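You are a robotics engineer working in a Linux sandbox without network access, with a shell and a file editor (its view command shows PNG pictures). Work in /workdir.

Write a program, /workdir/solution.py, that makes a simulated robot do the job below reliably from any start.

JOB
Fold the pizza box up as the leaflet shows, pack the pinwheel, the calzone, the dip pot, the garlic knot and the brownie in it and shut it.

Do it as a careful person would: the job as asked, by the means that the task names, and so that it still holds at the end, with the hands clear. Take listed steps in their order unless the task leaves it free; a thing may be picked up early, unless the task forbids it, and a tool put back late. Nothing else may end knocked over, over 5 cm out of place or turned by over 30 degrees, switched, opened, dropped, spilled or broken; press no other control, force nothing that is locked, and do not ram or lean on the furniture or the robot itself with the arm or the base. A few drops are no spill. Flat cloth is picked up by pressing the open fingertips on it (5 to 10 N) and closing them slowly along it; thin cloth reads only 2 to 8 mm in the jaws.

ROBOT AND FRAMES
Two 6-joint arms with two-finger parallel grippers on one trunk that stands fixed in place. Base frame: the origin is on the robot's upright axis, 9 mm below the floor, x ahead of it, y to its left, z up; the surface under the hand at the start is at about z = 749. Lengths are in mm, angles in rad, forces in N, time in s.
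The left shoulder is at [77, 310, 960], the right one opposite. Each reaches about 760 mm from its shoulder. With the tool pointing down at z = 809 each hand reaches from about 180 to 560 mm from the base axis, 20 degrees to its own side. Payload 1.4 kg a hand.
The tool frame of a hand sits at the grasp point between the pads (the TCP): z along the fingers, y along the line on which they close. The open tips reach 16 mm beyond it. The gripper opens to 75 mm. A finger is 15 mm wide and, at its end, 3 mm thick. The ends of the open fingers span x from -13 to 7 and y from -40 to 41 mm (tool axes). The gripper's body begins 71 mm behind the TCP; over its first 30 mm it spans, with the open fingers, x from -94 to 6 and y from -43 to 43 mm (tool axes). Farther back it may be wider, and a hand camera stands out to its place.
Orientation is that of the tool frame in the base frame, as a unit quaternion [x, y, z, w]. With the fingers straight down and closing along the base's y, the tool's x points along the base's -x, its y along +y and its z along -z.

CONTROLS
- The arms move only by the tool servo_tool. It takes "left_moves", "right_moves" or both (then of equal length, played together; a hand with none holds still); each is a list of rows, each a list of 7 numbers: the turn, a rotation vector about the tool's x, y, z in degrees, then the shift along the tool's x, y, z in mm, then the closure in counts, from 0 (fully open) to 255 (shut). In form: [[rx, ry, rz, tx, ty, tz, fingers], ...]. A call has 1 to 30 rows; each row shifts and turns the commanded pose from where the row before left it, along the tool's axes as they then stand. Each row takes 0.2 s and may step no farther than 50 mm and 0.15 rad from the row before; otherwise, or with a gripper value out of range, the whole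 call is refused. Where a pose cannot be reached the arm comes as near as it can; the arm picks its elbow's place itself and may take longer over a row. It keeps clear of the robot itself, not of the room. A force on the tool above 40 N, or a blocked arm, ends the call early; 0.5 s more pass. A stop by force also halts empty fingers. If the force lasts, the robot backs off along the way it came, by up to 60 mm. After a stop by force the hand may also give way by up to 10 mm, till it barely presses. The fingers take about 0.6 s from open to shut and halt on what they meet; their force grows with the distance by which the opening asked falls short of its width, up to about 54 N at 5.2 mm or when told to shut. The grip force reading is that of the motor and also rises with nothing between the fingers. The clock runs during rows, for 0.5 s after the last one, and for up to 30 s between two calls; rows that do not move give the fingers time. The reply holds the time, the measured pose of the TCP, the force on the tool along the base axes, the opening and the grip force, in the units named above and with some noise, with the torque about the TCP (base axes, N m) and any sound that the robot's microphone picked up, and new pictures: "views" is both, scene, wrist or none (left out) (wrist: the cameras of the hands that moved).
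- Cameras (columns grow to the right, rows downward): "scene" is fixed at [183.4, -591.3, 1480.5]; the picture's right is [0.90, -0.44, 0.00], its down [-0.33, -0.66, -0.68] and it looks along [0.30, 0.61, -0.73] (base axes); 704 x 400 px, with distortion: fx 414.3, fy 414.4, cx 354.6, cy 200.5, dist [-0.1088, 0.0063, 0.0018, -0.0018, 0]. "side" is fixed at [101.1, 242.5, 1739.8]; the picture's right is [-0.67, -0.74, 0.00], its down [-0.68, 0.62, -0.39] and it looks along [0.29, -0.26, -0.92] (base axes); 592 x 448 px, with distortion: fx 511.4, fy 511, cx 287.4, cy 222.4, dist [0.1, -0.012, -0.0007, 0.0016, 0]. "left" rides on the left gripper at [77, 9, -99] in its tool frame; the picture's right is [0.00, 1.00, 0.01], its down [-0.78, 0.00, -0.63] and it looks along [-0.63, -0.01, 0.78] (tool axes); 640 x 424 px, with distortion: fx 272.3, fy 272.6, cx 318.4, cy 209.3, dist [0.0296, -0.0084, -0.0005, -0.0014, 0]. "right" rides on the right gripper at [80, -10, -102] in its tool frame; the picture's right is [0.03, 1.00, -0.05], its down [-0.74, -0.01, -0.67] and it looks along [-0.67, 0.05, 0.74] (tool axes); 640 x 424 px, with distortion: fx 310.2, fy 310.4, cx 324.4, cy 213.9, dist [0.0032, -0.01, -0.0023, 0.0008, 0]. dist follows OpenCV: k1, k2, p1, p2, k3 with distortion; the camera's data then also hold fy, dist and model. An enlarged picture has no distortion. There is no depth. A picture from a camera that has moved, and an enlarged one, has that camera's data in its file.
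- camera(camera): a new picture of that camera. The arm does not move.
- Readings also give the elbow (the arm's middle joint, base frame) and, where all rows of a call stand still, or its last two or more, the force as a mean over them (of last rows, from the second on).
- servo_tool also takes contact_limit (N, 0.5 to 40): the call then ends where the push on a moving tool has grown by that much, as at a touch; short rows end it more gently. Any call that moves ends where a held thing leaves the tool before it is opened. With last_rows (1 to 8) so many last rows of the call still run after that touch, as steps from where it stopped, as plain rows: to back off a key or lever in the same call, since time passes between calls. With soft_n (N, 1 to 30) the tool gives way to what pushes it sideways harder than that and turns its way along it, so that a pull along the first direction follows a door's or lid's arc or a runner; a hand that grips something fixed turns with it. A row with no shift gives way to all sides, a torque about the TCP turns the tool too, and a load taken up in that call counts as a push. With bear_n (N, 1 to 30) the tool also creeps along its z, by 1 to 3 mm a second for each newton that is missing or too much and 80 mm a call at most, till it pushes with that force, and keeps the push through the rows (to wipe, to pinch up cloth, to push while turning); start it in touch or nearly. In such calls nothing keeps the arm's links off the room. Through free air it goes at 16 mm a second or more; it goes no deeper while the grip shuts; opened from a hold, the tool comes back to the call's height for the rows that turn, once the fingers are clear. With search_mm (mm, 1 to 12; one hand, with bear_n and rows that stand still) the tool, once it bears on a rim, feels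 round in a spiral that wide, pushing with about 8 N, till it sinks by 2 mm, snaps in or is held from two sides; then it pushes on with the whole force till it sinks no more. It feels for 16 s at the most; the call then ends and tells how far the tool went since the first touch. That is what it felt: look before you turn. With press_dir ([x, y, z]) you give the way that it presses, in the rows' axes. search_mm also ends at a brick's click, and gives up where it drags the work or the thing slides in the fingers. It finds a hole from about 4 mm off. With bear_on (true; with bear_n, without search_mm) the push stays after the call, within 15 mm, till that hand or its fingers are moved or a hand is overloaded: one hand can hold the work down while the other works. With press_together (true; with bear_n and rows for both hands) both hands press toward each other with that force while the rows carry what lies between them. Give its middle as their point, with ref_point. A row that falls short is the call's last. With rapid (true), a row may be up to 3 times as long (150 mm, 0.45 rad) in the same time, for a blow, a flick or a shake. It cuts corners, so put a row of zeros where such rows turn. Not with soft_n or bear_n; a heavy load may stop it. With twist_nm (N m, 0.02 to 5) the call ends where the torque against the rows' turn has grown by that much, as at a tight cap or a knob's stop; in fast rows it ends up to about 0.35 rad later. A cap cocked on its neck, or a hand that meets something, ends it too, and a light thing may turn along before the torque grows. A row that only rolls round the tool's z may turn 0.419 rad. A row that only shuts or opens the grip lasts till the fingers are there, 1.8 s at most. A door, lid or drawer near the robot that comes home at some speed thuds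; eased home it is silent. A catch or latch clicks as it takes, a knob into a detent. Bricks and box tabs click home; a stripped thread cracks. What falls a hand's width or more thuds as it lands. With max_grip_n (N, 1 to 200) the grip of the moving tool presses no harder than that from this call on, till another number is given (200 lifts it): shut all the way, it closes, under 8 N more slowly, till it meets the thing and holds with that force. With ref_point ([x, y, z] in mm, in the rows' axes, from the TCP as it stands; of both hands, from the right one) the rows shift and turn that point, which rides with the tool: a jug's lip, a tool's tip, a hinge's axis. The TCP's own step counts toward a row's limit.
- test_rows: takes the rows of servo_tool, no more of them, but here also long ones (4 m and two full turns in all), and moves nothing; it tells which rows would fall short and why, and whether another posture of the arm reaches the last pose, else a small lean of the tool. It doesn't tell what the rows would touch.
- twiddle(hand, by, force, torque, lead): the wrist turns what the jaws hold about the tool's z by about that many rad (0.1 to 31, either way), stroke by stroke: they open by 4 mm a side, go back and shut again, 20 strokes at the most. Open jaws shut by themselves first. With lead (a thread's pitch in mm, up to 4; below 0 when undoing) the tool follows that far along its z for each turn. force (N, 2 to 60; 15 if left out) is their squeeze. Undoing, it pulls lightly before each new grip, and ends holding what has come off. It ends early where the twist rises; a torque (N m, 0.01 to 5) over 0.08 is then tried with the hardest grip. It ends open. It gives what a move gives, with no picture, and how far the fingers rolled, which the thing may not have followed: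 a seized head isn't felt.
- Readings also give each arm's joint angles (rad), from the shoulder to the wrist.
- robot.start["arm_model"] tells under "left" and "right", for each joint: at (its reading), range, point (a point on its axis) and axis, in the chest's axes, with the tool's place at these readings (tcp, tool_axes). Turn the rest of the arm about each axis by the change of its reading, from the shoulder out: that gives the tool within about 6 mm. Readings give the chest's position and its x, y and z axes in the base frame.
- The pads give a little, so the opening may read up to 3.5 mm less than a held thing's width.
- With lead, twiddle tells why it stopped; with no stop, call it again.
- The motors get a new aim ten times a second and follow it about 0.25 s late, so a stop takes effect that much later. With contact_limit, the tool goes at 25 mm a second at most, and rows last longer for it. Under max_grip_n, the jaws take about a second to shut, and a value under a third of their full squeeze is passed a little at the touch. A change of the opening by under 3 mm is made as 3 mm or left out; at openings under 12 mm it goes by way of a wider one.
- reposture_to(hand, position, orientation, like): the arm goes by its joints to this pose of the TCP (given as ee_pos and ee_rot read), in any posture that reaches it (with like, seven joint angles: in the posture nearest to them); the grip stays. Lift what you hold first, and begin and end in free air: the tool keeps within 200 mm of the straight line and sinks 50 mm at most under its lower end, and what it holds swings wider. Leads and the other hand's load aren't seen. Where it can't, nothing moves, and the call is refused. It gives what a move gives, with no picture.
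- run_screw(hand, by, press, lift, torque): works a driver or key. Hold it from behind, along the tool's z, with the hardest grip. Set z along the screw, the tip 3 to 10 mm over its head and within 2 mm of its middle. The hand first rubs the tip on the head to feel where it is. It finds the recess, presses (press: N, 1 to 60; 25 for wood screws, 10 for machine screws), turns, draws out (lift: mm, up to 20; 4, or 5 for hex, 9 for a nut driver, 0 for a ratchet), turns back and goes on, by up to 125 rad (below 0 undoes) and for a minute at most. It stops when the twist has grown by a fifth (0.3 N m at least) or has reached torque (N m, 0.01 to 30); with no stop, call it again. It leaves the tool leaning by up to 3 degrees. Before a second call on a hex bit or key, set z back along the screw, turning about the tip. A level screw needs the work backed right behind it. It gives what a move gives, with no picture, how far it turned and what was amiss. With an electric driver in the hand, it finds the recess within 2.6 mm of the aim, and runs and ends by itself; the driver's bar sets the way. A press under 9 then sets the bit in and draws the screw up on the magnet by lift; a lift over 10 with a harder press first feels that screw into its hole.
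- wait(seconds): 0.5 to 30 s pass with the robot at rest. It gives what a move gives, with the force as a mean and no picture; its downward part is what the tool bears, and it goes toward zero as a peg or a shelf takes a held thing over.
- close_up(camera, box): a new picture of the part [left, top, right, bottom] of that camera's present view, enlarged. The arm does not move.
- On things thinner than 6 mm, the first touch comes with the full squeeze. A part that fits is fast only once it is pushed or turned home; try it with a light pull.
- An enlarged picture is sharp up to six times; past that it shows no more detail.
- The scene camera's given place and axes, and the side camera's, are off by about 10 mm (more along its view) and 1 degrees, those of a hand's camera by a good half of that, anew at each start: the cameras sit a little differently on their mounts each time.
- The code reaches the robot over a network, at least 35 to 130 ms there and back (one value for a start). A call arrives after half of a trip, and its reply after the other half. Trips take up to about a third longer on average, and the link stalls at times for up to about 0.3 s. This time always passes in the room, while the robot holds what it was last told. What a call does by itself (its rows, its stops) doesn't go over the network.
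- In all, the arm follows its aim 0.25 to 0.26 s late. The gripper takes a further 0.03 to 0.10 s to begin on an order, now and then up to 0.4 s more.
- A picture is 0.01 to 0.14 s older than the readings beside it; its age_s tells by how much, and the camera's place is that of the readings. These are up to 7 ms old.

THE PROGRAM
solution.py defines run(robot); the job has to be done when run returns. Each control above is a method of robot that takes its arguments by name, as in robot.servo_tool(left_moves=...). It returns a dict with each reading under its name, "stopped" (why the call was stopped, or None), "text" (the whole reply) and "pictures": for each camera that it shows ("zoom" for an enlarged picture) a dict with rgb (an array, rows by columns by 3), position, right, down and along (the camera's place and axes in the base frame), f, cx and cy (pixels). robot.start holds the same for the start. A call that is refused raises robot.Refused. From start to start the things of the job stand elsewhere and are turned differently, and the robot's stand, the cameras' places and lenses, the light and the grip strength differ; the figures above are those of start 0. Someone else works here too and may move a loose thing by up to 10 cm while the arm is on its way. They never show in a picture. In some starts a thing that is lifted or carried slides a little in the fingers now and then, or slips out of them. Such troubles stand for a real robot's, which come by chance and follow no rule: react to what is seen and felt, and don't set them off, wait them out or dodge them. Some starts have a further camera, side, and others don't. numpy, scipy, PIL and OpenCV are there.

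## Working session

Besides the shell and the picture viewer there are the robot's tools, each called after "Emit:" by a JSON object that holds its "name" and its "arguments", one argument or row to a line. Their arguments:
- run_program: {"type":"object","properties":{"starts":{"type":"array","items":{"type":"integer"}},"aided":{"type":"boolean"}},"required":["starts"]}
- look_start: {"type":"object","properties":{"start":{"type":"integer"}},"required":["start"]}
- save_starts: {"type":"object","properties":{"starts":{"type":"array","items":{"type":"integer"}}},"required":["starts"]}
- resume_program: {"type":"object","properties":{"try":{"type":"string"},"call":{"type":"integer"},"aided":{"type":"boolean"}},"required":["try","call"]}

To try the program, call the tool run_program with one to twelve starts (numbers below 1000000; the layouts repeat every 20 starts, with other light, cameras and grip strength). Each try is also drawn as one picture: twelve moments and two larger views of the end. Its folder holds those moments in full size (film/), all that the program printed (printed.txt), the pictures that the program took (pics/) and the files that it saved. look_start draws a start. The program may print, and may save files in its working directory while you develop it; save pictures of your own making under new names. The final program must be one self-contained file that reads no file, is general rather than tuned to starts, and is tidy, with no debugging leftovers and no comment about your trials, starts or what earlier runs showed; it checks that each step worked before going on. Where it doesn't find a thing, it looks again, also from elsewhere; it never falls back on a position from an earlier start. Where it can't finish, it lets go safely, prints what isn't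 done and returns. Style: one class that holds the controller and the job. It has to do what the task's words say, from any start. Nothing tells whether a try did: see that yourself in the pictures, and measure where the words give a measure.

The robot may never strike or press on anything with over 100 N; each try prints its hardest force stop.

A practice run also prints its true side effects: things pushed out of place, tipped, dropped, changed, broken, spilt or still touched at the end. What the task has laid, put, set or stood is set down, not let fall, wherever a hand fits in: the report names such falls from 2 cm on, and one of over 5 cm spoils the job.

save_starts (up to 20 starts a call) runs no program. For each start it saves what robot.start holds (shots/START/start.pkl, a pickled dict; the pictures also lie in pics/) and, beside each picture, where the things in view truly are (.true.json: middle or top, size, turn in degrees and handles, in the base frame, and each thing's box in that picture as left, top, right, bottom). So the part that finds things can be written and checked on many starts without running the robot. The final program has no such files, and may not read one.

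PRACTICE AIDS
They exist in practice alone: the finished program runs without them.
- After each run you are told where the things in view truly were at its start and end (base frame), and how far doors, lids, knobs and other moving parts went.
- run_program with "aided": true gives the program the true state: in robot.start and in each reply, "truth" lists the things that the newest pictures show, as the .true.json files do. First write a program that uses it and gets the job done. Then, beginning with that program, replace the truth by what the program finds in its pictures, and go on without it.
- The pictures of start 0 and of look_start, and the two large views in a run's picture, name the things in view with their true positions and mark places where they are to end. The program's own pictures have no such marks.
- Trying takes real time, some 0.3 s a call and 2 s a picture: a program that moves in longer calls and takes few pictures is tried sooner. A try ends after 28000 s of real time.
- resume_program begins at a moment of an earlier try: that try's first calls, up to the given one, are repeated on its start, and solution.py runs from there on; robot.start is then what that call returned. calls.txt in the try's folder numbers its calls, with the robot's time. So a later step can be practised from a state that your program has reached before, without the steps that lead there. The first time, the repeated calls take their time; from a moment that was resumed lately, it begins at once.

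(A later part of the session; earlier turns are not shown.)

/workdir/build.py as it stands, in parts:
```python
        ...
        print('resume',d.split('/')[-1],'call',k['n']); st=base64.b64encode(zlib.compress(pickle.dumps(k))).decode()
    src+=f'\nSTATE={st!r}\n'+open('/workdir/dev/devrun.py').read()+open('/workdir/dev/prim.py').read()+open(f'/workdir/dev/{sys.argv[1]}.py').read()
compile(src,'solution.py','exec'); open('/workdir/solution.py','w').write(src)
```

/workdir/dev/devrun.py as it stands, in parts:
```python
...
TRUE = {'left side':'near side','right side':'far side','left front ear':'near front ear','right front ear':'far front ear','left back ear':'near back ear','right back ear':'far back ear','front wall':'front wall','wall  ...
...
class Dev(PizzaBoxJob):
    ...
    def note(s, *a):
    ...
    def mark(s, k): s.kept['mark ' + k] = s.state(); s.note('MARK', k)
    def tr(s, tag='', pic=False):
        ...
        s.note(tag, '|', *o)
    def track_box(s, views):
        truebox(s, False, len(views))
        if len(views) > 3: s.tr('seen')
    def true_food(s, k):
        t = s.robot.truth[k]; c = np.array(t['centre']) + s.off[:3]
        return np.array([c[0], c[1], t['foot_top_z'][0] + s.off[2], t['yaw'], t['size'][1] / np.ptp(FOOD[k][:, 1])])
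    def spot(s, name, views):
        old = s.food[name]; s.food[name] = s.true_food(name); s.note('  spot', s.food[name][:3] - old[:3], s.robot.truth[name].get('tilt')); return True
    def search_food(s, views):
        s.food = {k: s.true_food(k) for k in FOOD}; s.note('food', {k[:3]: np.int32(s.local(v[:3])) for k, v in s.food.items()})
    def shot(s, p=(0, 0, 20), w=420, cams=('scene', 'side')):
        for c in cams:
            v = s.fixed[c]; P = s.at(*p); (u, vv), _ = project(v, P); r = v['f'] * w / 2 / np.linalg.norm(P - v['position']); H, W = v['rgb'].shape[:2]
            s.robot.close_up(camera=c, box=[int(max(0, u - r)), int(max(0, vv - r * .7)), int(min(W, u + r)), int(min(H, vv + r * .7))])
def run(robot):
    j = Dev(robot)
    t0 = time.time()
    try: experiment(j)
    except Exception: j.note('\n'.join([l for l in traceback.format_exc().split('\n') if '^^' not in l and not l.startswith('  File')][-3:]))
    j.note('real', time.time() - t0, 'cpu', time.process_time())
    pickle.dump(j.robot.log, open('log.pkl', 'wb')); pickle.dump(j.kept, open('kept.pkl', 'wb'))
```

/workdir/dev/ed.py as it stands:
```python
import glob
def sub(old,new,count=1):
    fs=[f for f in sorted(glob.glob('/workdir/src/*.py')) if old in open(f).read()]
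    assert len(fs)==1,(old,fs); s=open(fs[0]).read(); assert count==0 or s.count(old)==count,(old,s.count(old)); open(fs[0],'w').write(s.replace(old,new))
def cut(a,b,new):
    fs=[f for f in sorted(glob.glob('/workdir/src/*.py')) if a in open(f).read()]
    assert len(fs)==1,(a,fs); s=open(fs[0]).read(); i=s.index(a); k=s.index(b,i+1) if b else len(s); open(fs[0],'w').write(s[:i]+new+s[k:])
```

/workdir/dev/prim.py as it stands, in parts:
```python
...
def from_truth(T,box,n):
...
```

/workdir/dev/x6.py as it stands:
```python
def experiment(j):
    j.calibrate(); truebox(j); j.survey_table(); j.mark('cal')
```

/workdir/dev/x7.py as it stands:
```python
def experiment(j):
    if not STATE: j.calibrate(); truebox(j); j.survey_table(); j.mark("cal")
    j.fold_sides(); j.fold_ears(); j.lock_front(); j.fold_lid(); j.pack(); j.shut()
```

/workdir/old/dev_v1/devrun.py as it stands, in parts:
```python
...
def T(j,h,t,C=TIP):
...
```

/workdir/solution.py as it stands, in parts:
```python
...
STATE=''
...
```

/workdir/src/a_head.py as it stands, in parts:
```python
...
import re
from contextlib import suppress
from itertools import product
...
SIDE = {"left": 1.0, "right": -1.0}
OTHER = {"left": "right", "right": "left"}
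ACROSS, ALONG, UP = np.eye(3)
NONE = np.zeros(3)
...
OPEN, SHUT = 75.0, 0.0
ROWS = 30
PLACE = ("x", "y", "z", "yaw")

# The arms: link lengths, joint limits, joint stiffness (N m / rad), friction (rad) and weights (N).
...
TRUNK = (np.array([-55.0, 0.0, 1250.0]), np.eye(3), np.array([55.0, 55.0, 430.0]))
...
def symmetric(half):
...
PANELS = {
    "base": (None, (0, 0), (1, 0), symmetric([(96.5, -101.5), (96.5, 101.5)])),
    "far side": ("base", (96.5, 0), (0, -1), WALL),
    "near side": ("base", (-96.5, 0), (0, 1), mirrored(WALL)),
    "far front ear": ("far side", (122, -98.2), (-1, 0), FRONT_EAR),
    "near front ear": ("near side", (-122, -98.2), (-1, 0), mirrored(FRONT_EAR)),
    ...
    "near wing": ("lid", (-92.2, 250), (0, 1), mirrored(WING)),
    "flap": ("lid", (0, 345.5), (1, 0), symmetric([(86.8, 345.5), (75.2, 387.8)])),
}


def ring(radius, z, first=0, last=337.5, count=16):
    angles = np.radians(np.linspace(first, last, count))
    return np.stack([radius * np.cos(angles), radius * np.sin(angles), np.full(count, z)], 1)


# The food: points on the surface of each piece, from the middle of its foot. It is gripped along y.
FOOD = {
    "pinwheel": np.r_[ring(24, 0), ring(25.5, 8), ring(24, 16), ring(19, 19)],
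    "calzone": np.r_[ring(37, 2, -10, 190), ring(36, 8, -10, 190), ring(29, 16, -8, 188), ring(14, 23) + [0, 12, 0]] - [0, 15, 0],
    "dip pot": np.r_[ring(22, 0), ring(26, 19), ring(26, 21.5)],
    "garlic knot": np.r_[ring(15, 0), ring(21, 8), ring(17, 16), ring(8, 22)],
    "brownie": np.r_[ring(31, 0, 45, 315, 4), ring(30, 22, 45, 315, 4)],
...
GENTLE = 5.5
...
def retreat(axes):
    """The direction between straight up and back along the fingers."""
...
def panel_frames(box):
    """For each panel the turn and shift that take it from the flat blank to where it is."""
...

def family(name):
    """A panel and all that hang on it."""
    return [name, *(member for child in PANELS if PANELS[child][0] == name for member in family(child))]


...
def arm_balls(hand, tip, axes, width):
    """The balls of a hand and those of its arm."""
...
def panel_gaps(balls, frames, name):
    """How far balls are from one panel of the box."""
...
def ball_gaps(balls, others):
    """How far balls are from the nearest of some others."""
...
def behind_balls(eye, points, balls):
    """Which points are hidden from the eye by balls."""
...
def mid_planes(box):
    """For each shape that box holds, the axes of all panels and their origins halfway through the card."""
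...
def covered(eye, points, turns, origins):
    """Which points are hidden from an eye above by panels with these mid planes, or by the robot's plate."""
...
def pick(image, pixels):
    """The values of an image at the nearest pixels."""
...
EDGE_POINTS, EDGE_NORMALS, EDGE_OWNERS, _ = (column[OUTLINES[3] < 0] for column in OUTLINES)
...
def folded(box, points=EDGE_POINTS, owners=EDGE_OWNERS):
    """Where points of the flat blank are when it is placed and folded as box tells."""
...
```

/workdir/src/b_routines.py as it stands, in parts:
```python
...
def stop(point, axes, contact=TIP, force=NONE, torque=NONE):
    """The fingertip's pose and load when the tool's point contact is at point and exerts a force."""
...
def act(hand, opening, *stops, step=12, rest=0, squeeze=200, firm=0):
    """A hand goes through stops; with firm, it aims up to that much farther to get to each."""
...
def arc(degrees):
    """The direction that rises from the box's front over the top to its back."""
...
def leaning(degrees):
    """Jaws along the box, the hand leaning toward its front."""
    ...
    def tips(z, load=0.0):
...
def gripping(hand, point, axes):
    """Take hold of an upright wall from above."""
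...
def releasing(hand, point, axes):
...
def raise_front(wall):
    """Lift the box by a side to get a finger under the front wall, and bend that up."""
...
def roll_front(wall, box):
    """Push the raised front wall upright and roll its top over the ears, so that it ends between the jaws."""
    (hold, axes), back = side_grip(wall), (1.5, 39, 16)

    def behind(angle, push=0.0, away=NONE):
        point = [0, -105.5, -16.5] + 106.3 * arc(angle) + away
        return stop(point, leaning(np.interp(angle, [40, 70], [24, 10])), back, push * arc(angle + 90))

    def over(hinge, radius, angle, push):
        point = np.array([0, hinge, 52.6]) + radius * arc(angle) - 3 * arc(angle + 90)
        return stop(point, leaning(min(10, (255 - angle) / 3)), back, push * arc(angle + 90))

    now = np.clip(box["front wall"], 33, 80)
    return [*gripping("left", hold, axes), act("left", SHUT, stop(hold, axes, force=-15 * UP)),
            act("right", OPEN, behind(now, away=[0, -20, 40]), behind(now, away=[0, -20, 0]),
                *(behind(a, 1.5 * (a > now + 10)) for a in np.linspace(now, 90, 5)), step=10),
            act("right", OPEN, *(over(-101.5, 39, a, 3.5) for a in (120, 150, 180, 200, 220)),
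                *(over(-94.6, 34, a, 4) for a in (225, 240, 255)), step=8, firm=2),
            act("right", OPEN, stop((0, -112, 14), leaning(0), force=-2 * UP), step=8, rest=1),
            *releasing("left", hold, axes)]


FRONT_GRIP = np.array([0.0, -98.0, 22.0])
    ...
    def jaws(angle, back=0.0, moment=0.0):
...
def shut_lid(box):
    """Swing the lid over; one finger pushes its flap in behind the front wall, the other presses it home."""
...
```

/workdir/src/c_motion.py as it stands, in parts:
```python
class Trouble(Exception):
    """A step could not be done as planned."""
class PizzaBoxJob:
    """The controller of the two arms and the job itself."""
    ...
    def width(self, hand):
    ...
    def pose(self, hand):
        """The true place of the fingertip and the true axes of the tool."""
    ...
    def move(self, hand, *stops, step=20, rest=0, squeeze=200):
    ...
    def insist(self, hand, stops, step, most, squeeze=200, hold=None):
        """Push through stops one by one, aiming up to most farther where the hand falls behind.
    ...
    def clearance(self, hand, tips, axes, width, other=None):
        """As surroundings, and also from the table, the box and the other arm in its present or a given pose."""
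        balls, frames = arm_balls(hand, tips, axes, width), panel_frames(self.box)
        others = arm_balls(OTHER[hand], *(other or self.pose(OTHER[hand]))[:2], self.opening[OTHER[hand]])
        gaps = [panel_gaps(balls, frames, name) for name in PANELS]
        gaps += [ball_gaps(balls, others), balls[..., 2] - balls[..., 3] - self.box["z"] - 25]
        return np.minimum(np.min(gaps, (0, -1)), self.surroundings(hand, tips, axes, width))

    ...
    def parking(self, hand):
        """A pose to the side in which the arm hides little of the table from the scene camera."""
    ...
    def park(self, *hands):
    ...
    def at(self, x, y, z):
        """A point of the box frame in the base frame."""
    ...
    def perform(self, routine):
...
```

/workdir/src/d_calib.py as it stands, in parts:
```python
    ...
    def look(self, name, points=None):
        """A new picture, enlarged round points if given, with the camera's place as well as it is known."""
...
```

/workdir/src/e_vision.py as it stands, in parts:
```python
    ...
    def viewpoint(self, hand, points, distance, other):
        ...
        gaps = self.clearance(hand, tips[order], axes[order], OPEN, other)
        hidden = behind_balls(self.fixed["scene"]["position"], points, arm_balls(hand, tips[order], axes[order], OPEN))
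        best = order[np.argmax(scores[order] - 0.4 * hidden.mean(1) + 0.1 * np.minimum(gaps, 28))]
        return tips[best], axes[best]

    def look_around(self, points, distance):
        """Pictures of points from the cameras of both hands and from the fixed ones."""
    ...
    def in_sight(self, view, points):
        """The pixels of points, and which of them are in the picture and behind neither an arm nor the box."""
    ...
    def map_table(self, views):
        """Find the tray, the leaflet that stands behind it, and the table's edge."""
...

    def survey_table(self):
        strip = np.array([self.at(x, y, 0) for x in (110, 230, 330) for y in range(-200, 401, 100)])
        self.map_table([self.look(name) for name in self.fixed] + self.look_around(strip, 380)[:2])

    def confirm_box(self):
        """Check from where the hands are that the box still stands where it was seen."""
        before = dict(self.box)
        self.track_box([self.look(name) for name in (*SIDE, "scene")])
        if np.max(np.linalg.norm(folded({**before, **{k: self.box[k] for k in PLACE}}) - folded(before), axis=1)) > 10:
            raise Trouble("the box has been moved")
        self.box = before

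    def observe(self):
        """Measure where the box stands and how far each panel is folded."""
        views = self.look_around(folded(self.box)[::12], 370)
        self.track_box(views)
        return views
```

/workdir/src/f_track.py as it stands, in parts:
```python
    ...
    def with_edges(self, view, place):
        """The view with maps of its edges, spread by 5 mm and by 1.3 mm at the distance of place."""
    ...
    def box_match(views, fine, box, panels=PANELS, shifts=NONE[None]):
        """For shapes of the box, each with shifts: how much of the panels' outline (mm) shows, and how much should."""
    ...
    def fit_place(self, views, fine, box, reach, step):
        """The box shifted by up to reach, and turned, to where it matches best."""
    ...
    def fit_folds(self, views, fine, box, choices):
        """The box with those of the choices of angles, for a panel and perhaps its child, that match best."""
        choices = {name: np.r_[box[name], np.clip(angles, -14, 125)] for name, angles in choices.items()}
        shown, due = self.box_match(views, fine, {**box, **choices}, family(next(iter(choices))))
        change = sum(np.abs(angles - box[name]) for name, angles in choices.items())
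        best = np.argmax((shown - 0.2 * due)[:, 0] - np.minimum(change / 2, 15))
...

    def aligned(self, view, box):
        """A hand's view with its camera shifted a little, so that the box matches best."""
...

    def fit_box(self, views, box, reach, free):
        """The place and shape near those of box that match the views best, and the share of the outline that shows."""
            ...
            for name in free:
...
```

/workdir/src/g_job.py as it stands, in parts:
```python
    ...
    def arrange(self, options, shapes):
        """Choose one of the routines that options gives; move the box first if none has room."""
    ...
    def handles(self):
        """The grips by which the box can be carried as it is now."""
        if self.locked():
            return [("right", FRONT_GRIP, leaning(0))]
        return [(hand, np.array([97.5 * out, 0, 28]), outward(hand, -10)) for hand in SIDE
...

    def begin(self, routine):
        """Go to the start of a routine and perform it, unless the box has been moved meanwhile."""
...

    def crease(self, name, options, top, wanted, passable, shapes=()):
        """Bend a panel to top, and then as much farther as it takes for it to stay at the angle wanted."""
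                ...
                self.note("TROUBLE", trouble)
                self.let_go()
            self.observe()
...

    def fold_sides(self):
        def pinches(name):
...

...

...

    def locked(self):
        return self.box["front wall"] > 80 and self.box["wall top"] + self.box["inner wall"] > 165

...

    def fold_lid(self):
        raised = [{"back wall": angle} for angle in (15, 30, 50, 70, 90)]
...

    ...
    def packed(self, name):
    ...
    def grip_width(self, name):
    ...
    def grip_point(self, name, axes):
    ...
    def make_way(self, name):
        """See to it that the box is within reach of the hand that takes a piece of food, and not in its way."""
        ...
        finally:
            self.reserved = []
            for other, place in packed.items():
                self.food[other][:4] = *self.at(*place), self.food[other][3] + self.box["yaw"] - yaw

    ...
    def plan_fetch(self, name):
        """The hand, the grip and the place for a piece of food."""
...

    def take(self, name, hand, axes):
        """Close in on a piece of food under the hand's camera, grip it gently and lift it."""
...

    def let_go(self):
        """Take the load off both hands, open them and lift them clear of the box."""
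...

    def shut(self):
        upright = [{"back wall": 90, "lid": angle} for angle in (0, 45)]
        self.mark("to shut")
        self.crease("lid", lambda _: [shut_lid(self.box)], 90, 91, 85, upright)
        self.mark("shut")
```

View /tmp/m.png

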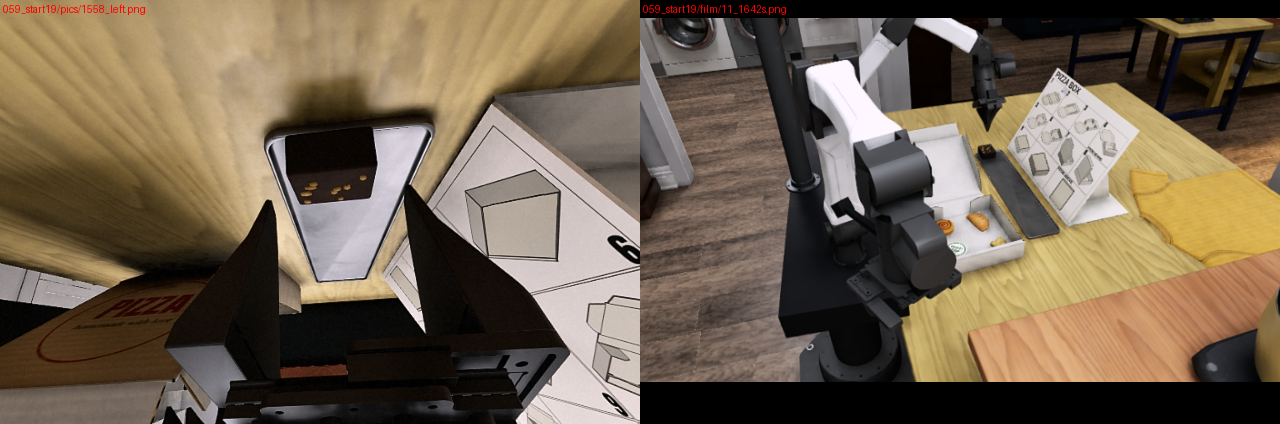

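```bash
cd /workdir && export OMP_NUM_THREADS=1; cat > /tmp/e.py <<'EOF'
exec(open('/workdir/dev/ed.py').read())
sub('''    "flap": ("lid", (0, 345.5), (1, 0), symmetric([(86.8, 345.5), (75.2, 387.8)])),
}
''','''    "flap": ("lid", (0, 345.5), (1, 0), symmetric([(86.8, 345.5), (75.2, 387.8)])),
}

# The angles of the panels when the front wall is locked or has sprung back, and when the lid is shut or is not.
LOCKED = {"far side": 89, "near side": 89, "far front ear": 89, "near front ear": 89,
          "front wall": 90, "wall top": 81, "inner wall": 98}
CURLED = {"front wall": 50, "wall top": 50, "inner wall": 60}
CLOSED = {"back wall": 90, "lid": 92, "far wing": 89, "near wing": 89, "flap": 87, "far back ear": 89, "near back ear": 89}
AJAR = [{"back wall": 88, "lid": 76}, {"back wall": 70, "lid": 50}, {"back wall": 45, "lid": 35}]
''')
cut('''    def fit_box(self, views, box, reach, free):''',None,'''    def fit_box(self, views, box, reach):
        """The place and shape near those of box that match the views best, and how much outline shows and should."""
        box = self.fit_place(views, False, box, reach, 6)
        box = self.fit_place(views, True, box, 6, 1.5)
        free = [name for name in family("base")[1:] if not (name in LOCKED and locked(box))]
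        for size in (2.0, 1.0, 0.5):
            steps, sharp = size * np.arange(-6, 7), [self.aligned(view, box) for view in views]
            for name in free if box["lid"] < 70 else ("back wall", "lid"):
                child = {"back wall": "lid", "front wall": "wall top"}.get(name)
                if size > 1:
                    box = self.fit_folds(sharp, not child and name != "lid", box, {name: np.arange(-50, 120, 2.0)})
                if child:
                    swing, kink = np.array(list(product(steps / 3, steps[::2]))).T
                    box = self.fit_folds(sharp, True, box, {name: box[name] + swing + kink, child: box[child] - 1.4 * kink})
                else:
                    box = self.fit_folds(sharp, True, box, {name: box[name] + steps})
            box = self.fit_place(sharp + [view for view in views if view["name"] in self.fixed], True, box, 1.5 * size, size / 2)
        return box, *(length.item() for length in self.box_match(sharp, True, box))

    def track_box(self, views, reach):
        """Set the box to the best fit that its guessed shapes lead to; tell what of it does not show as it should."""
        views = [self.with_edges(view, self.at(0, 50, 20)) for view in views]
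        fits = [self.fit_box(views, {**self.box, **guess}, reach) for guess in [{}, *self.guesses]]
        box, shown, due = max(fits, key=lambda fit: fit[1] - 0.3 * fit[2])
        self.note("  fits", [(int(fit[1] - 0.3 * fit[2]), int(100 * fit[1] / (fit[2] + 1))) for fit in fits])
        if shown < 0.3 * due + 200:
            return ["base"]
        changed = [name for name in PANELS if abs(box[name] - self.box[name]) > 12 or any(name in guess for guess in self.guesses)]
        self.box, matches = box, {name: self.box_match(views, True, box, family(name)) for name in changed}
        return [name for name, (shown, due) in matches.items()
                if shown < 0.2 * due + 40 and not (name in LOCKED and locked(box) or box["lid"] > 70 and name != "lid")]
''')
sub('''        choices = {name: np.r_[box[name], np.clip(angles, -14, 125)] for name, angles in choices.items()}
        shown, due = self.box_match(views, fine, {**box, **choices}, family(next(iter(choices))))
''','''        possible = np.all([angles > (-50 if "ear" in name else -2 if PANELS[name][0] == "base" else -14)
                           for name, angles in choices.items()], 0)
        choices = {name: np.r_[box[name], angles[possible]] for name, angles in choices.items()}
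        shown, due = self.box_match(views, fine, {**box, **choices}, family(next(iter(choices))))
''')
sub('''def family(name):''','''def locked(box):
    return box["front wall"] > 80 and box["wall top"] + box["inner wall"] > 165


def family(name):''')
cut('''    def locked(self):''','''    def fold_lid(self):''','''    def press_tabs(self):
        """Squeeze the rolled front wall low down and lean the hand over, till both tabs have clicked."""
        self.heard, foot = "", np.array([0, -98, 9])
        for farthest in (-15, -20, -20):
            self.perform([act("right", 34, *[stop(foot + 2 * ALONG, leaning(0))] * 4, firm=20), act("right", SHUT, rest=4)])
            for lean in range(-5, farthest - 1, -5):
                self.perform([act("right", SHUT, stop(foot, leaning(lean)), rest=1)])
                if self.heard.count("click") > 1:
                    break
            self.move("right", self.pose("right"))
            if self.heard.count("click") > 1:
                break
        self.perform([act("right", 40, *(stop(foot + z * UP, leaning(-5)) for z in (3, 3, 80)), step=20)])

    def lock_front(self):
        for _ in range(TRIES):
            if locked(self.box):
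                return
            self.crease("front wall", lambda _: [raise_front(wall) for wall in (-1, 1)], 0, 36, 28)
            self.mark("front up")
            with self.attempt(LOCKED, CURLED):
                routine = self.arrange(lambda: [roll_front(wall, self.box) for wall in (-1, 1)], [])
                self.begin(routine[:-2])
                self.press_tabs()
                self.perform(routine[-2:])
        if not locked(self.box):
            raise Trouble("the front wall does not lock")

''')
sub('''        if self.locked():
            return [("right", FRONT_GRIP''','''        if locked(self.box):
            return [("right", FRONT_GRIP''')
cut('''    def crease(self, name''','''    def fold_sides(self):''','''    @contextmanager
    def attempt(self, *guesses):
        """Try something that may leave the box in one of the guessed shapes; let go if it fails; then look."""
        try:
            yield
        except Trouble as trouble:
            self.note("TROUBLE", trouble)
            self.guesses = guesses
            self.let_go()
        self.observe(*guesses)

    def crease(self, name, options, top, wanted, passable, shapes=()):
        """Bend a panel to top, and then as much farther as it takes for it to stay at the angle wanted."""
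        for attempt in range(TRIES):
            if self.box[name] >= ((wanted + passable) / 2 if attempt < 2 else passable):
                return
            self.note("AGAIN" if attempt else "first", name, self.box[name], top)
            with self.attempt({name: wanted}):
                self.begin(self.arrange(lambda: options(top), shapes))
            if self.box[name] > wanted - 25:
                top += np.clip(1.2 * (wanted - self.box[name]), 0, 10)
        if self.box[name] < passable:
            raise Trouble(f"the {name} does not stay folded")

''')
sub("            self.guesses = guesses\n            self.let_go()","            self.let_go()")
sub("from contextlib import suppress","from contextlib import contextmanager, suppress")
sub("ROWS = 30\n","ROWS = 30\nTRIES = 6\n")
sub('''        self.reserved = []
        self.food = {}
''','''        self.reserved, self.guesses = [], ()
        self.white = {name: np.full(3, 215.0) for name in robot.start["pictures"]}
        self.food = {}
''')
sub('''        balls, frames = arm_balls(hand, tips, axes, width), panel_frames(self.box)
        others =''','''        balls, shapes = arm_balls(hand, tips, axes, width), [panel_frames({**self.box, **guess}) for guess in [{}, *self.guesses]]
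        others =''')
sub('''        gaps = [panel_gaps(balls, frames, name) for name in PANELS]
        gaps += [ball_gaps(balls, others)''','''        gaps = [panel_gaps(balls, frames, name) for frames in shapes for name in PANELS
                if frames is shapes[0] or not np.allclose(frames[name][0], shapes[0][name][0])]
        gaps += [ball_gaps(balls, others)''')
cut('''    def survey_table(self):''',None,'''    def survey_table(self):
        """Learn how white card looks in each camera, and where the tray and the food are."""
        strip = np.array([self.at(x, y, 5) for x in (110, 230, 330) for y in range(-200, 401, 100)])
        views = [self.look(name) for name in self.fixed] + self.look_around(strip, 380)
        for view in views:
            pixels, seen = self.in_sight(view, folded(self.box, EDGE_POINTS - 12 * EDGE_NORMALS))
            if seen.sum() > 50:
                self.white[view["name"]] = np.median(pick(view["rgb"], pixels[seen]), 0)
        self.map_table(views[:-len(self.fixed)])
        self.search_food(views[len(self.fixed):])

    def confirm_box(self):
        """Check from where the hands are that the box still stands where it was seen."""
        views = [self.with_edges(self.look(name), self.at(0, 50, 0)) for name in (*SIDE, "scene")]
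        shown, due = self.box_match(views, True, self.fit_place(views, True, self.box, 7.5, 1.5))
        other = self.fit_place(views, True, self.fit_place(views, False, self.box, 42 if shown > 0.3 * due else 105, 7), 6, 1.5)
        self.note("  confirm", int(shown.item()), int(due.item()), int(self.box_match(views, True, other)[0].item()))
        if self.box_match(views, True, other)[0] > 1.2 * shown + 150:
            self.box = other
            raise Trouble("the box has been moved")

    def observe(self, *guesses):
        """Measure where the box stands and how far each panel is folded; look again if part of it does not show."""
        self.guesses, views, unclear = guesses or self.guesses, [], []
        for _ in range(3):
            points = np.concatenate([folded({**self.box, **guess})[::24] for guess in [{}, *self.guesses]])
            views += self.look_around(points, 450 if "base" in unclear else 370)
            unclear = self.track_box(views, 120 if "base" in unclear else 42)
            if not unclear:
                break
            self.note("  unclear", unclear)
        if "base" in unclear:
            raise Trouble("the box is not in view")
        self.guesses = ()
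        return views
''')
sub('''        hidden = behind_balls(self.fixed["scene"]["position"], points, arm_balls(hand, tips[order], axes[order], OPEN))
        best = order[np.argmax(scores[order] - 0.4 * hidden.mean(1) + 0.1 * np.minimum(gaps, 28))]
''','''        hiding = behind_balls(self.fixed["scene"]["position"], points, arm_balls(hand, tips[order], axes[order], OPEN))
        hidden = np.array([covered(eye, points, *mid_planes(self.box)).mean() for eye in (tips + lens)[order]])
        best = order[np.argmax(scores[order] - 0.5 * hiding.mean(1) - hidden + 0.1 * np.minimum(gaps, 28))]
''')
sub('''    now = np.clip(box["front wall"], 33, 80)
    return [*gripping("left", hold, axes), act("left", SHUT, stop(hold, axes, force=-15 * UP)),
            act("right", OPEN, behind(now, away=[0, -20, 40]), behind(now, away=[0, -20, 0]),
                *(behind(a, 1.5 * (a > now + 10)) for a in np.linspace(now, 90, 5)), step=10),
            act("right", OPEN, *(over(-101.5, 39, a, 3.5) for a in (120, 150, 180, 200, 220)),
                *(over(-94.6, 34, a, 4) for a in (225, 240, 255)), step=8, firm=2),
            act("right", OPEN, stop((0, -112, 14), leaning(0), force=-2 * UP), step=8, rest=1),
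            *releasing("left", hold, axes)]
''','''    def astride(angle, push=0.0, away=NONE):
        point = [0, -103, 1.5] + 43 * arc(angle) + away
        return stop(point, leaning(np.interp(angle, [50, 70, 90], [38, 30, 10])), (1.5, -20, 16), push * arc(angle + 90))

    now = np.clip(box["front wall"], 33, 80)
    if box["wall top"] + box["inner wall"] < 70:
        work = [act("right", OPEN, behind(now, away=[0, -20, 40]), behind(now, away=[0, -20, 0]),
                    *(behind(a, 1.5 * (a > now + 10)) for a in np.linspace(now, 90, 5)), step=10),
                act("right", OPEN, *(over(-101.5, 39, a, 3.5) for a in (120, 150, 180, 200, 220)),
                    *(over(-94.6, 34, a, 4) for a in (225, 240, 255)), step=8, firm=2),
                act("right", OPEN, stop((0, -112, 14), leaning(0), force=-2 * UP), step=8, rest=1)]
    else:
        work = [act("right", 40, astride(now, away=[0, -16, 50]), astride(now, away=[0, -16, 0]), step=10),
                act("right", 40, *(astride(a, 2 * (a > now)) for a in np.linspace(now, 90, 5)),
                    *(stop((0, y, z), leaning(0), force=-3 * UP) for y, z in ((-84, 40), (-86, 30), (-89, 22), (-92, 15))),
                    step=8, firm=8)]
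    return [*gripping("left", hold, axes), act("left", SHUT, stop(hold, axes, force=-15 * UP)),
            *work, *releasing("left", hold, axes)]
''')
sub('''    """Push the raised front wall upright and roll its top over the ears, so that it ends between the jaws."""''',
'''    """Push the raised front wall upright and roll its top over the ears, so that it ends between the jaws.

    A top that is curled already is taken astride: one finger pushes the wall while the other presses the top down.
    """''')
cut('''    def take(self, name, hand, axes):''','''    def let_go(self):''','''    def confirm_food(self, name, hand):
        """Check from where the hand is that a piece of food and those next to it still lie where they were seen."""
        before, place = self.food, self.food[name][:3]
        self.search_food([self.look(hand), self.look("scene", place + ring(130, 0))])
        now, self.food = self.food, before
        for other, piece in before.items():
            spot = now.get(other, piece + 99 * (other == name))[:3]
            if np.linalg.norm(spot - piece[:3]) > (15 if other == name else 22) and (other == name or np.linalg.norm(spot - place) < 80):
                raise Trouble(f"the {other} has been moved")

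    def take(self, name, hand, axes, wary):
        """Close in on a piece of food, grip it gently and lift it."""
        tip = self.grip_point(name, axes)
        self.opening[hand] = min(OPEN, self.grip_width(name) + 22)
        self.swing({OTHER[hand]: self.parking(OTHER[hand]), hand: (tip + 75 * retreat(axes), axes)}, rest=2)
        for back in (38, 0):
            if wary:
                self.confirm_food(name, hand)
            self.insist(hand, [(tip + (back + more) * retreat(axes), axes) for more in (22, 10, 0, 0)], 10, 8)
        self.tr("at grip " + name)
        self.opening[hand] = SHUT
        self.move(hand, rest=9, squeeze=GENTLE)
        self.note("  gripped", self.width(hand), self.grip_width(name), self.reading[hand + "_gripper_force"], self.pose(hand)[0] - tip)
        self.move(hand, (tip + 15 * UP, axes), (tip + 30 * UP + 50 * retreat(axes), axes), step=12, squeeze=GENTLE)

    def holds(self, name, hand):
        return self.width(hand) > 0.45 * self.grip_width(name)

    def fetch(self, name, wary):
        """Take a piece of food and set it down in the box."""
        self.mark("fetch " + name)
        self.make_way(name)
        _, gap, hand, axes, (tip, turn), piece = self.plan_fetch(name)
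        if gap < -3:
            raise Trouble(f"there is no room for the {name} in the box")
        self.take(name, hand, axes, wary)
        if self.holds(name, hand):
            self.swing({hand: (tip + 75 * UP, turn)}, rest=1, squeeze=GENTLE)
        if not self.holds(name, hand):
            raise Trouble(f"the {name} has slipped from the fingers")
        self.insist(hand, [(tip + rise * UP, turn) for rise in (58, 45, 25, 10, 0)], 10, 7, GENTLE)
        self.note("  at place", self.pose(hand)[0] - tip, self.width(hand))
        self.opening[hand] = min(OPEN, max(self.width(hand) + 11, self.grip_width(name) + 5))
        self.move(hand, rest=3)
        self.move(hand, (tip + 75 * UP, turn), step=12, rest=1)
        self.food[name] = piece

    def find_food(self):
        """Look into the box and at the tray, and find every piece of food."""
        middle, axes, half = self.blocks["tray"]
        tray = middle + 9 * UP + np.array([(x, y, 0) for x in (-1, 1) for y in np.linspace(-1, 1, 7)]) * half @ axes.T
        views = self.observe()
        for spread in (1, 1.5, 2):
            views += self.look_around(middle + spread * (tray - middle), 270 + 60 * spread)
            self.search_food(views)
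            if len(self.food) == len(FOOD):
                return

    def pack(self):
        tried = []
        for _ in range(3 * len(FOOD)):
            self.find_food()
            waiting = [name for name in FOOD if name in self.food and not self.packed(name) and tried.count(name) < TRIES]
            if not waiting:
                break
            tried.append(waiting[0])
            try:
                self.fetch(waiting[0], tried.count(waiting[0]) < 3)
            except Trouble as trouble:
                self.note("TROUBLE", trouble)
                self.let_go()
        if not all(map(self.packed, FOOD)):
            raise Trouble("not in the box: " + ", ".join(name for name in FOOD if not self.packed(name)))

''')
cut('''    def shut(self):''',None,'''    def shut(self):
        self.mark("to shut")
        for _ in range(TRIES):
            if self.box["back wall"] + self.box["lid"] > 177.5:
                return
            with self.attempt(CLOSED, *AJAR):
                self.begin(self.arrange(lambda: [shut_lid(self.box)], [{"back wall": 90, "lid": angle} for angle in (0, 45)]))
        raise Trouble("the lid does not stay shut")

    # ------------------------------------------------------------------ the whole job

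    def run(self):
        steps = {"find the blank": self.calibrate, "find the tray": self.survey_table,
                 "raise the sides": self.fold_sides, "fold the ears in": self.fold_ears,
                 "lock the front wall": self.lock_front, "fold the lid": self.fold_lid,
                 "pack the food": self.pack, "shut the box": self.shut}
        failures = 0
        while steps and failures < 2:
            name = next(iter(steps))
            try:
                if failures and "tray" in self.blocks:
                    self.observe()
                steps[name]()
                del steps[name]
                failures = 0
            except (Trouble, self.robot.Refused) as trouble:
                print(f"Could not {name}: {trouble}")
                self.let_go()
                failures += 1
        with suppress(Trouble, self.robot.Refused):
            self.park(*SIDE)
        print("Not done: " + ", ".join(steps) if steps else "The box is folded, packed and shut.")


def run(robot):
    PizzaBoxJob(robot).run()
''')
s=open('/workdir/dev/devrun.py').read()
a=s.index("    def track_box(s, views):"); b=s.index("    def true_food")
s=s[:a]+'''    def track_box(s, views, reach):
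        r = super().track_box(views, reach); T = s.robot.truth; short = lambda k: ''.join(w[0] for w in k.split()) if k not in ('front wall', 'lid', 'flap') else k.split()[0]
        if 'pizza box' in T and hasattr(s, 'off'):
            t = from_truth(T, s.box, s.robot.n - 3)
            s.tr('seen ' + str(np.round([s.box[k] - t[k] for k in PLACE] - s.off, 1)[[0, 1, 3]]) + ' '.join(' WRONG %s=%.0f(%.0f)' % (short(v), s.box[v], t[v]) for k, v in TRUE.items() if T.get('pizza box ' + k, {'n': 0})['n'] >= s.robot.n - 3 and abs(s.box[v] - t[v]) > 6))
        else:
            now = {**{short(k): s.box[k] for k in list(PANELS)[1:]}, 'X': s.box['x'], 'Y': s.box['y'], 'YAW': s.box['yaw']}; o = []
            for k, v in now.items():
                if abs(v - s.robot.said.get(k, 0)) > 4: s.robot.said[k] = v; o.append('%s=%.0f' % (k, v))
            s.note('seen', *o)
        return r
'''+s[b:]
a=s.index("    def spot(s, name"); b=s.index("    def shot(")
s=s[:a]+'''    def search_food(s, views):
        old = s.food; super().search_food(views)
        if all(k in s.robot.truth for k in FOOD) and hasattr(s, 'off'): old = {k: s.true_food(k) for k in FOOD}
        s.note('  food', len(views), *['%s%s' % (k[:3], np.int32(np.round(s.food[k][:2] - old[k][:2] if k in old else s.food[k][:2])).tolist() if k in s.food else ' MISSING') for k in FOOD if k not in s.food or k not in old or np.linalg.norm(s.food[k][:2] - old[k][:2]) > 4])
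    def calibrate(s):
        if STATE: return
        super().calibrate()
        if s.robot.truth:
            s.look(list(s.fixed)[-1]); t = from_truth(s.robot.truth, s.box, s.robot.n - 3); s.off = np.array([s.box[k] - t[k] for k in PLACE]); s.note('off', s.off)
    def survey_table(s):
        if not STATE: super().survey_table(); s.mark('cal')
'''+s[b:]
open('/workdir/dev/devrun.py','w').write(s)
open('/workdir/dev/x7.py','w').write('def experiment(j): j.run()\n')
open('/workdir/dev/x6.py','w').write('def experiment(j): j.blocks["trunk"]=TRUNK; j.observe(CURLED); j.lock_front()\n')
EOF
python3 /tmp/e.py; python3 build.py x6 059_start12 797
```

```text
resume 059_start12 call 797
```

```bash
cd /workdir && ls && wc -l src/*.py && cat build.py && cat dev/devrun.py
```

```text
build.py
dev
last.sh
mont.py
old
pics
runs
sets
shots
solution.py
src
start0
   472 src/a_head.py
   275 src/b_routines.py
   270 src/c_motion.py
   248 src/d_calib.py
   126 src/e_vision.py
   119 src/f_track.py
    86 src/f_tray.py
   402 src/g_job.py
  1998 total
"""build.py EXP [RUN MARK]: dev build.  build.py final: the final program."""
import sys,glob,pickle,base64,zlib,re
src=''.join(open(f).read() for f in sorted(glob.glob('/workdir/src/*.py')))
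if sys.argv[1]=='final':
    src=''.join(l for l in src.splitlines(True) if not re.match(r'\s*self\.(note|keep|mark|tr|shot)\(',l))
else:
    st=''
    if len(sys.argv)>2:
        d=sorted(glob.glob(f'/workdir/runs/{sys.argv[2]}*'))[0]; k=[e['state'] for e in pickle.load(open(d+'/log.pkl','rb')) if e['n']==int(sys.argv[3])][0] if sys.argv[3].isdigit() else pickle.load(open(d+'/kept.pkl','rb'))['mark '+sys.argv[3]]
        print('resume',d.split('/')[-1],'call',k['n']); st=base64.b64encode(zlib.compress(pickle.dumps(k))).decode()
    src+=f'\nSTATE={st!r}\n'+open('/workdir/dev/devrun.py').read()+open('/workdir/dev/prim.py').read()+open(f'/workdir/dev/{sys.argv[1]}.py').read()
compile(src,'solution.py','exec'); open('/workdir/solution.py','w').write(src)


LIMIT = 10
import pickle, time, base64, zlib, traceback, copy
np.set_printoptions(precision=1, suppress=True, linewidth=220)
TRUE = {'left side':'near side','right side':'far side','left front ear':'near front ear','right front ear':'far front ear','left back ear':'near back ear','right back ear':'far back ear','front wall':'front wall','wall top':'wall top','inner wall':'inner wall','back wall':'back wall','lid':'lid','left lid wing':'near wing','right lid wing':'far wing','lid flap':'flap'}
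def strip(o):
    if isinstance(o, dict): return {k: (np.zeros(v.shape[:2]+(0,), np.uint8) if k == 'rgb' else strip(v)) for k, v in o.items()}
    if isinstance(o, (list, tuple)): return type(o)(strip(v) for v in o)
    return copy.deepcopy(o)
def fmt(v):
    if isinstance(v, (float, np.floating)): return '%.2f' % v if abs(v) < 10 else '%.1f' % v
    if isinstance(v, dict): return '{' + ', '.join(f'{k}: {fmt(x)}' for k, x in v.items()) + '}'
    if isinstance(v, (list, tuple)): return '[' + ', '.join(fmt(x) for x in v) + ']'
    return str(v)
class Tap:
    def __init__(s, robot):
        s.r = robot; s.start = robot.start; s.Refused = robot.Refused; s.n = 0; s.log = []; s.truth = {}; s.job = None; s.said = {}
    def __getattr__(s, name):
        f = getattr(s.r, name)
        def g(**k):
            r = f(**k); s.n += 1
            if name == 'test_rows': return r
            for t in r.get('truth') or []: s.truth[t['name']] = {**t, 'n': s.n}
            s.log.append({**strip(r), 'n': s.n, 'call': name, 'state': s.job.state() if r.get('pictures') else None, 'cmd': dict(s.job.command)})
            extra = [l for l in r['text'].split('\n') if name == 'servo_tool' and not l.startswith(('clock', 'left_', 'right_', 'chest', 'left joints', 'right joints', 'stops so far'))]
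            if r.get('stopped') or extra: s.job.note('!!', str(r.get('stopped') or extra)[:110])
            return r
        return g
class Dev(PizzaBoxJob):
    def __init__(s, robot):
        t = Tap(robot); t.job = s; s.kept = {}; s.out = open('notes.txt', 'w')
        super().__init__(t)
        if STATE:
            st = pickle.loads(zlib.decompress(base64.b64decode(STATE))); t.n = st.pop('n'); s.__dict__.update(st)
    def state(s): return {**strip({k: v for k, v in s.__dict__.items() if k not in ('robot', 'kept', 'out')}), 'n': s.robot.n}
    def note(s, *a):
        print(f'[{s.robot.n} {s.reading["clock"]:.0f}s]', *map(fmt, a), file=s.out, flush=True)
        if a[0] in ('TROUBLE', 'AGAIN'):
            s.robot.troubles = s.robot.__dict__.get('troubles', 0) + 1
            if s.robot.troubles > LIMIT: raise RuntimeError('too many troubles')
    def keep(s, k, v): s.kept[k] = strip(v)
    def mark(s, k): s.kept['mark ' + k] = s.state(); s.note('MARK', k)
    def tr(s, tag='', pic=False):
        if pic: s.shot()
        if isinstance(tag, dict) and not tag['stops']:
            h = tag['hand']; tag = '%s w%.1f g%.0f' % (h[0].upper(), s.width(h), s.reading[h + '_gripper_force'])
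        if isinstance(tag, dict):
            h = tag['hand']; p, r = s.pose(h); e = s.local(p) - tag['stops'][-1][0]
            tag = '%s %s e%s r%s w%.1f g%.0f' % (h[0].upper(), np.int32(np.round(s.local(p))), np.int32(np.round(e)), np.int32(np.round(np.degrees(turn_of(s.along(np.eye(3)).T @ r @ tag['stops'][-1][1].T)))), s.width(h), s.reading[h + '_gripper_force'])
            tag = re.sub(r'\[ +', '[', re.sub(' +', ' ', tag))
        T = s.robot.truth; n = s.robot.n; o = []
        if 'pizza box' in T:
            b = T['pizza box']; short = lambda k: ''.join(w[0] for w in k.split()) if k not in ('front wall', 'lid', 'flap') else k.split()[0]
            now = {short(v): T['pizza box ' + k]['now'] for k, v in TRUE.items() if 'pizza box ' + k in T and T['pizza box ' + k]['n'] == n}
            if b['n'] == n: now.update(X=b['centre'][0], Y=b['centre'][1], YAW=b['yaw'], TILT=b.get('tilt', 0))
                if abs(v - s.robot.said.get(k, 0)) > 1.01: s.robot.said[k] = v; o.append('%s=%.0f' % (k, v))
        s.note(tag, '|', *o)
    def track_box(s, views, reach):
        r = super().track_box(views, reach); T = s.robot.truth; short = lambda k: ''.join(w[0] for w in k.split()) if k not in ('front wall', 'lid', 'flap') else k.split()[0]
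        if 'pizza box' in T and hasattr(s, 'off'):
            t = from_truth(T, s.box, s.robot.n - 3)
            s.tr('seen ' + str(np.round([s.box[k] - t[k] for k in PLACE] - s.off, 1)[[0, 1, 3]]) + ' '.join(' WRONG %s=%.0f(%.0f)' % (short(v), s.box[v], t[v]) for k, v in TRUE.items() if T.get('pizza box ' + k, {'n': 0})['n'] >= s.robot.n - 3 and abs(s.box[v] - t[v]) > 6))
        else:
            now = {**{short(k): s.box[k] for k in list(PANELS)[1:]}, 'X': s.box['x'], 'Y': s.box['y'], 'YAW': s.box['yaw']}; o = []
                if abs(v - s.robot.said.get(k, 0)) > 4: s.robot.said[k] = v; o.append('%s=%.0f' % (k, v))
            s.note('seen', *o)
        return r
    def true_food(s, k):
        t = s.robot.truth[k]; c = np.array(t['centre']) + s.off[:3]
        return np.array([c[0], c[1], t['foot_top_z'][0] + s.off[2], t['yaw'], t['size'][1] / np.ptp(FOOD[k][:, 1])])
    def search_food(s, views):
        old = s.food; super().search_food(views)
        if all(k in s.robot.truth for k in FOOD) and hasattr(s, 'off'): old = {k: s.true_food(k) for k in FOOD}
        s.note('  food', len(views), *['%s%s' % (k[:3], np.int32(np.round(s.food[k][:2] - old[k][:2] if k in old else s.food[k][:2])).tolist() if k in s.food else ' MISSING') for k in FOOD if k not in s.food or k not in old or np.linalg.norm(s.food[k][:2] - old[k][:2]) > 4])
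    def calibrate(s):
        if STATE: return
        super().calibrate()
        if s.robot.truth:
            s.look(list(s.fixed)[-1]); t = from_truth(s.robot.truth, s.box, s.robot.n - 3); s.off = np.array([s.box[k] - t[k] for k in PLACE]); s.note('off', s.off)
    def survey_table(s):
        if not STATE: super().survey_table(); s.mark('cal')
    def shot(s, p=(0, 0, 20), w=420, cams=('scene', 'side')):
        for c in cams:
            v = s.fixed[c]; P = s.at(*p); (u, vv), _ = project(v, P); r = v['f'] * w / 2 / np.linalg.norm(P - v['position']); H, W = v['rgb'].shape[:2]
            s.robot.close_up(camera=c, box=[int(max(0, u - r)), int(max(0, vv - r * .7)), int(min(W, u + r)), int(min(H, vv + r * .7))])
def run(robot):
    j = Dev(robot)
    t0 = time.time()
    try: experiment(j)
    except Exception: j.note('\n'.join([l for l in traceback.format_exc().split('\n') if '^^' not in l and not l.startswith('  File')][-3:]))
    j.note('real', time.time() - t0, 'cpu', time.process_time())
    pickle.dump(j.robot.log, open('log.pkl', 'wb')); pickle.dump(j.kept, open('kept.pkl', 'wb'))
```

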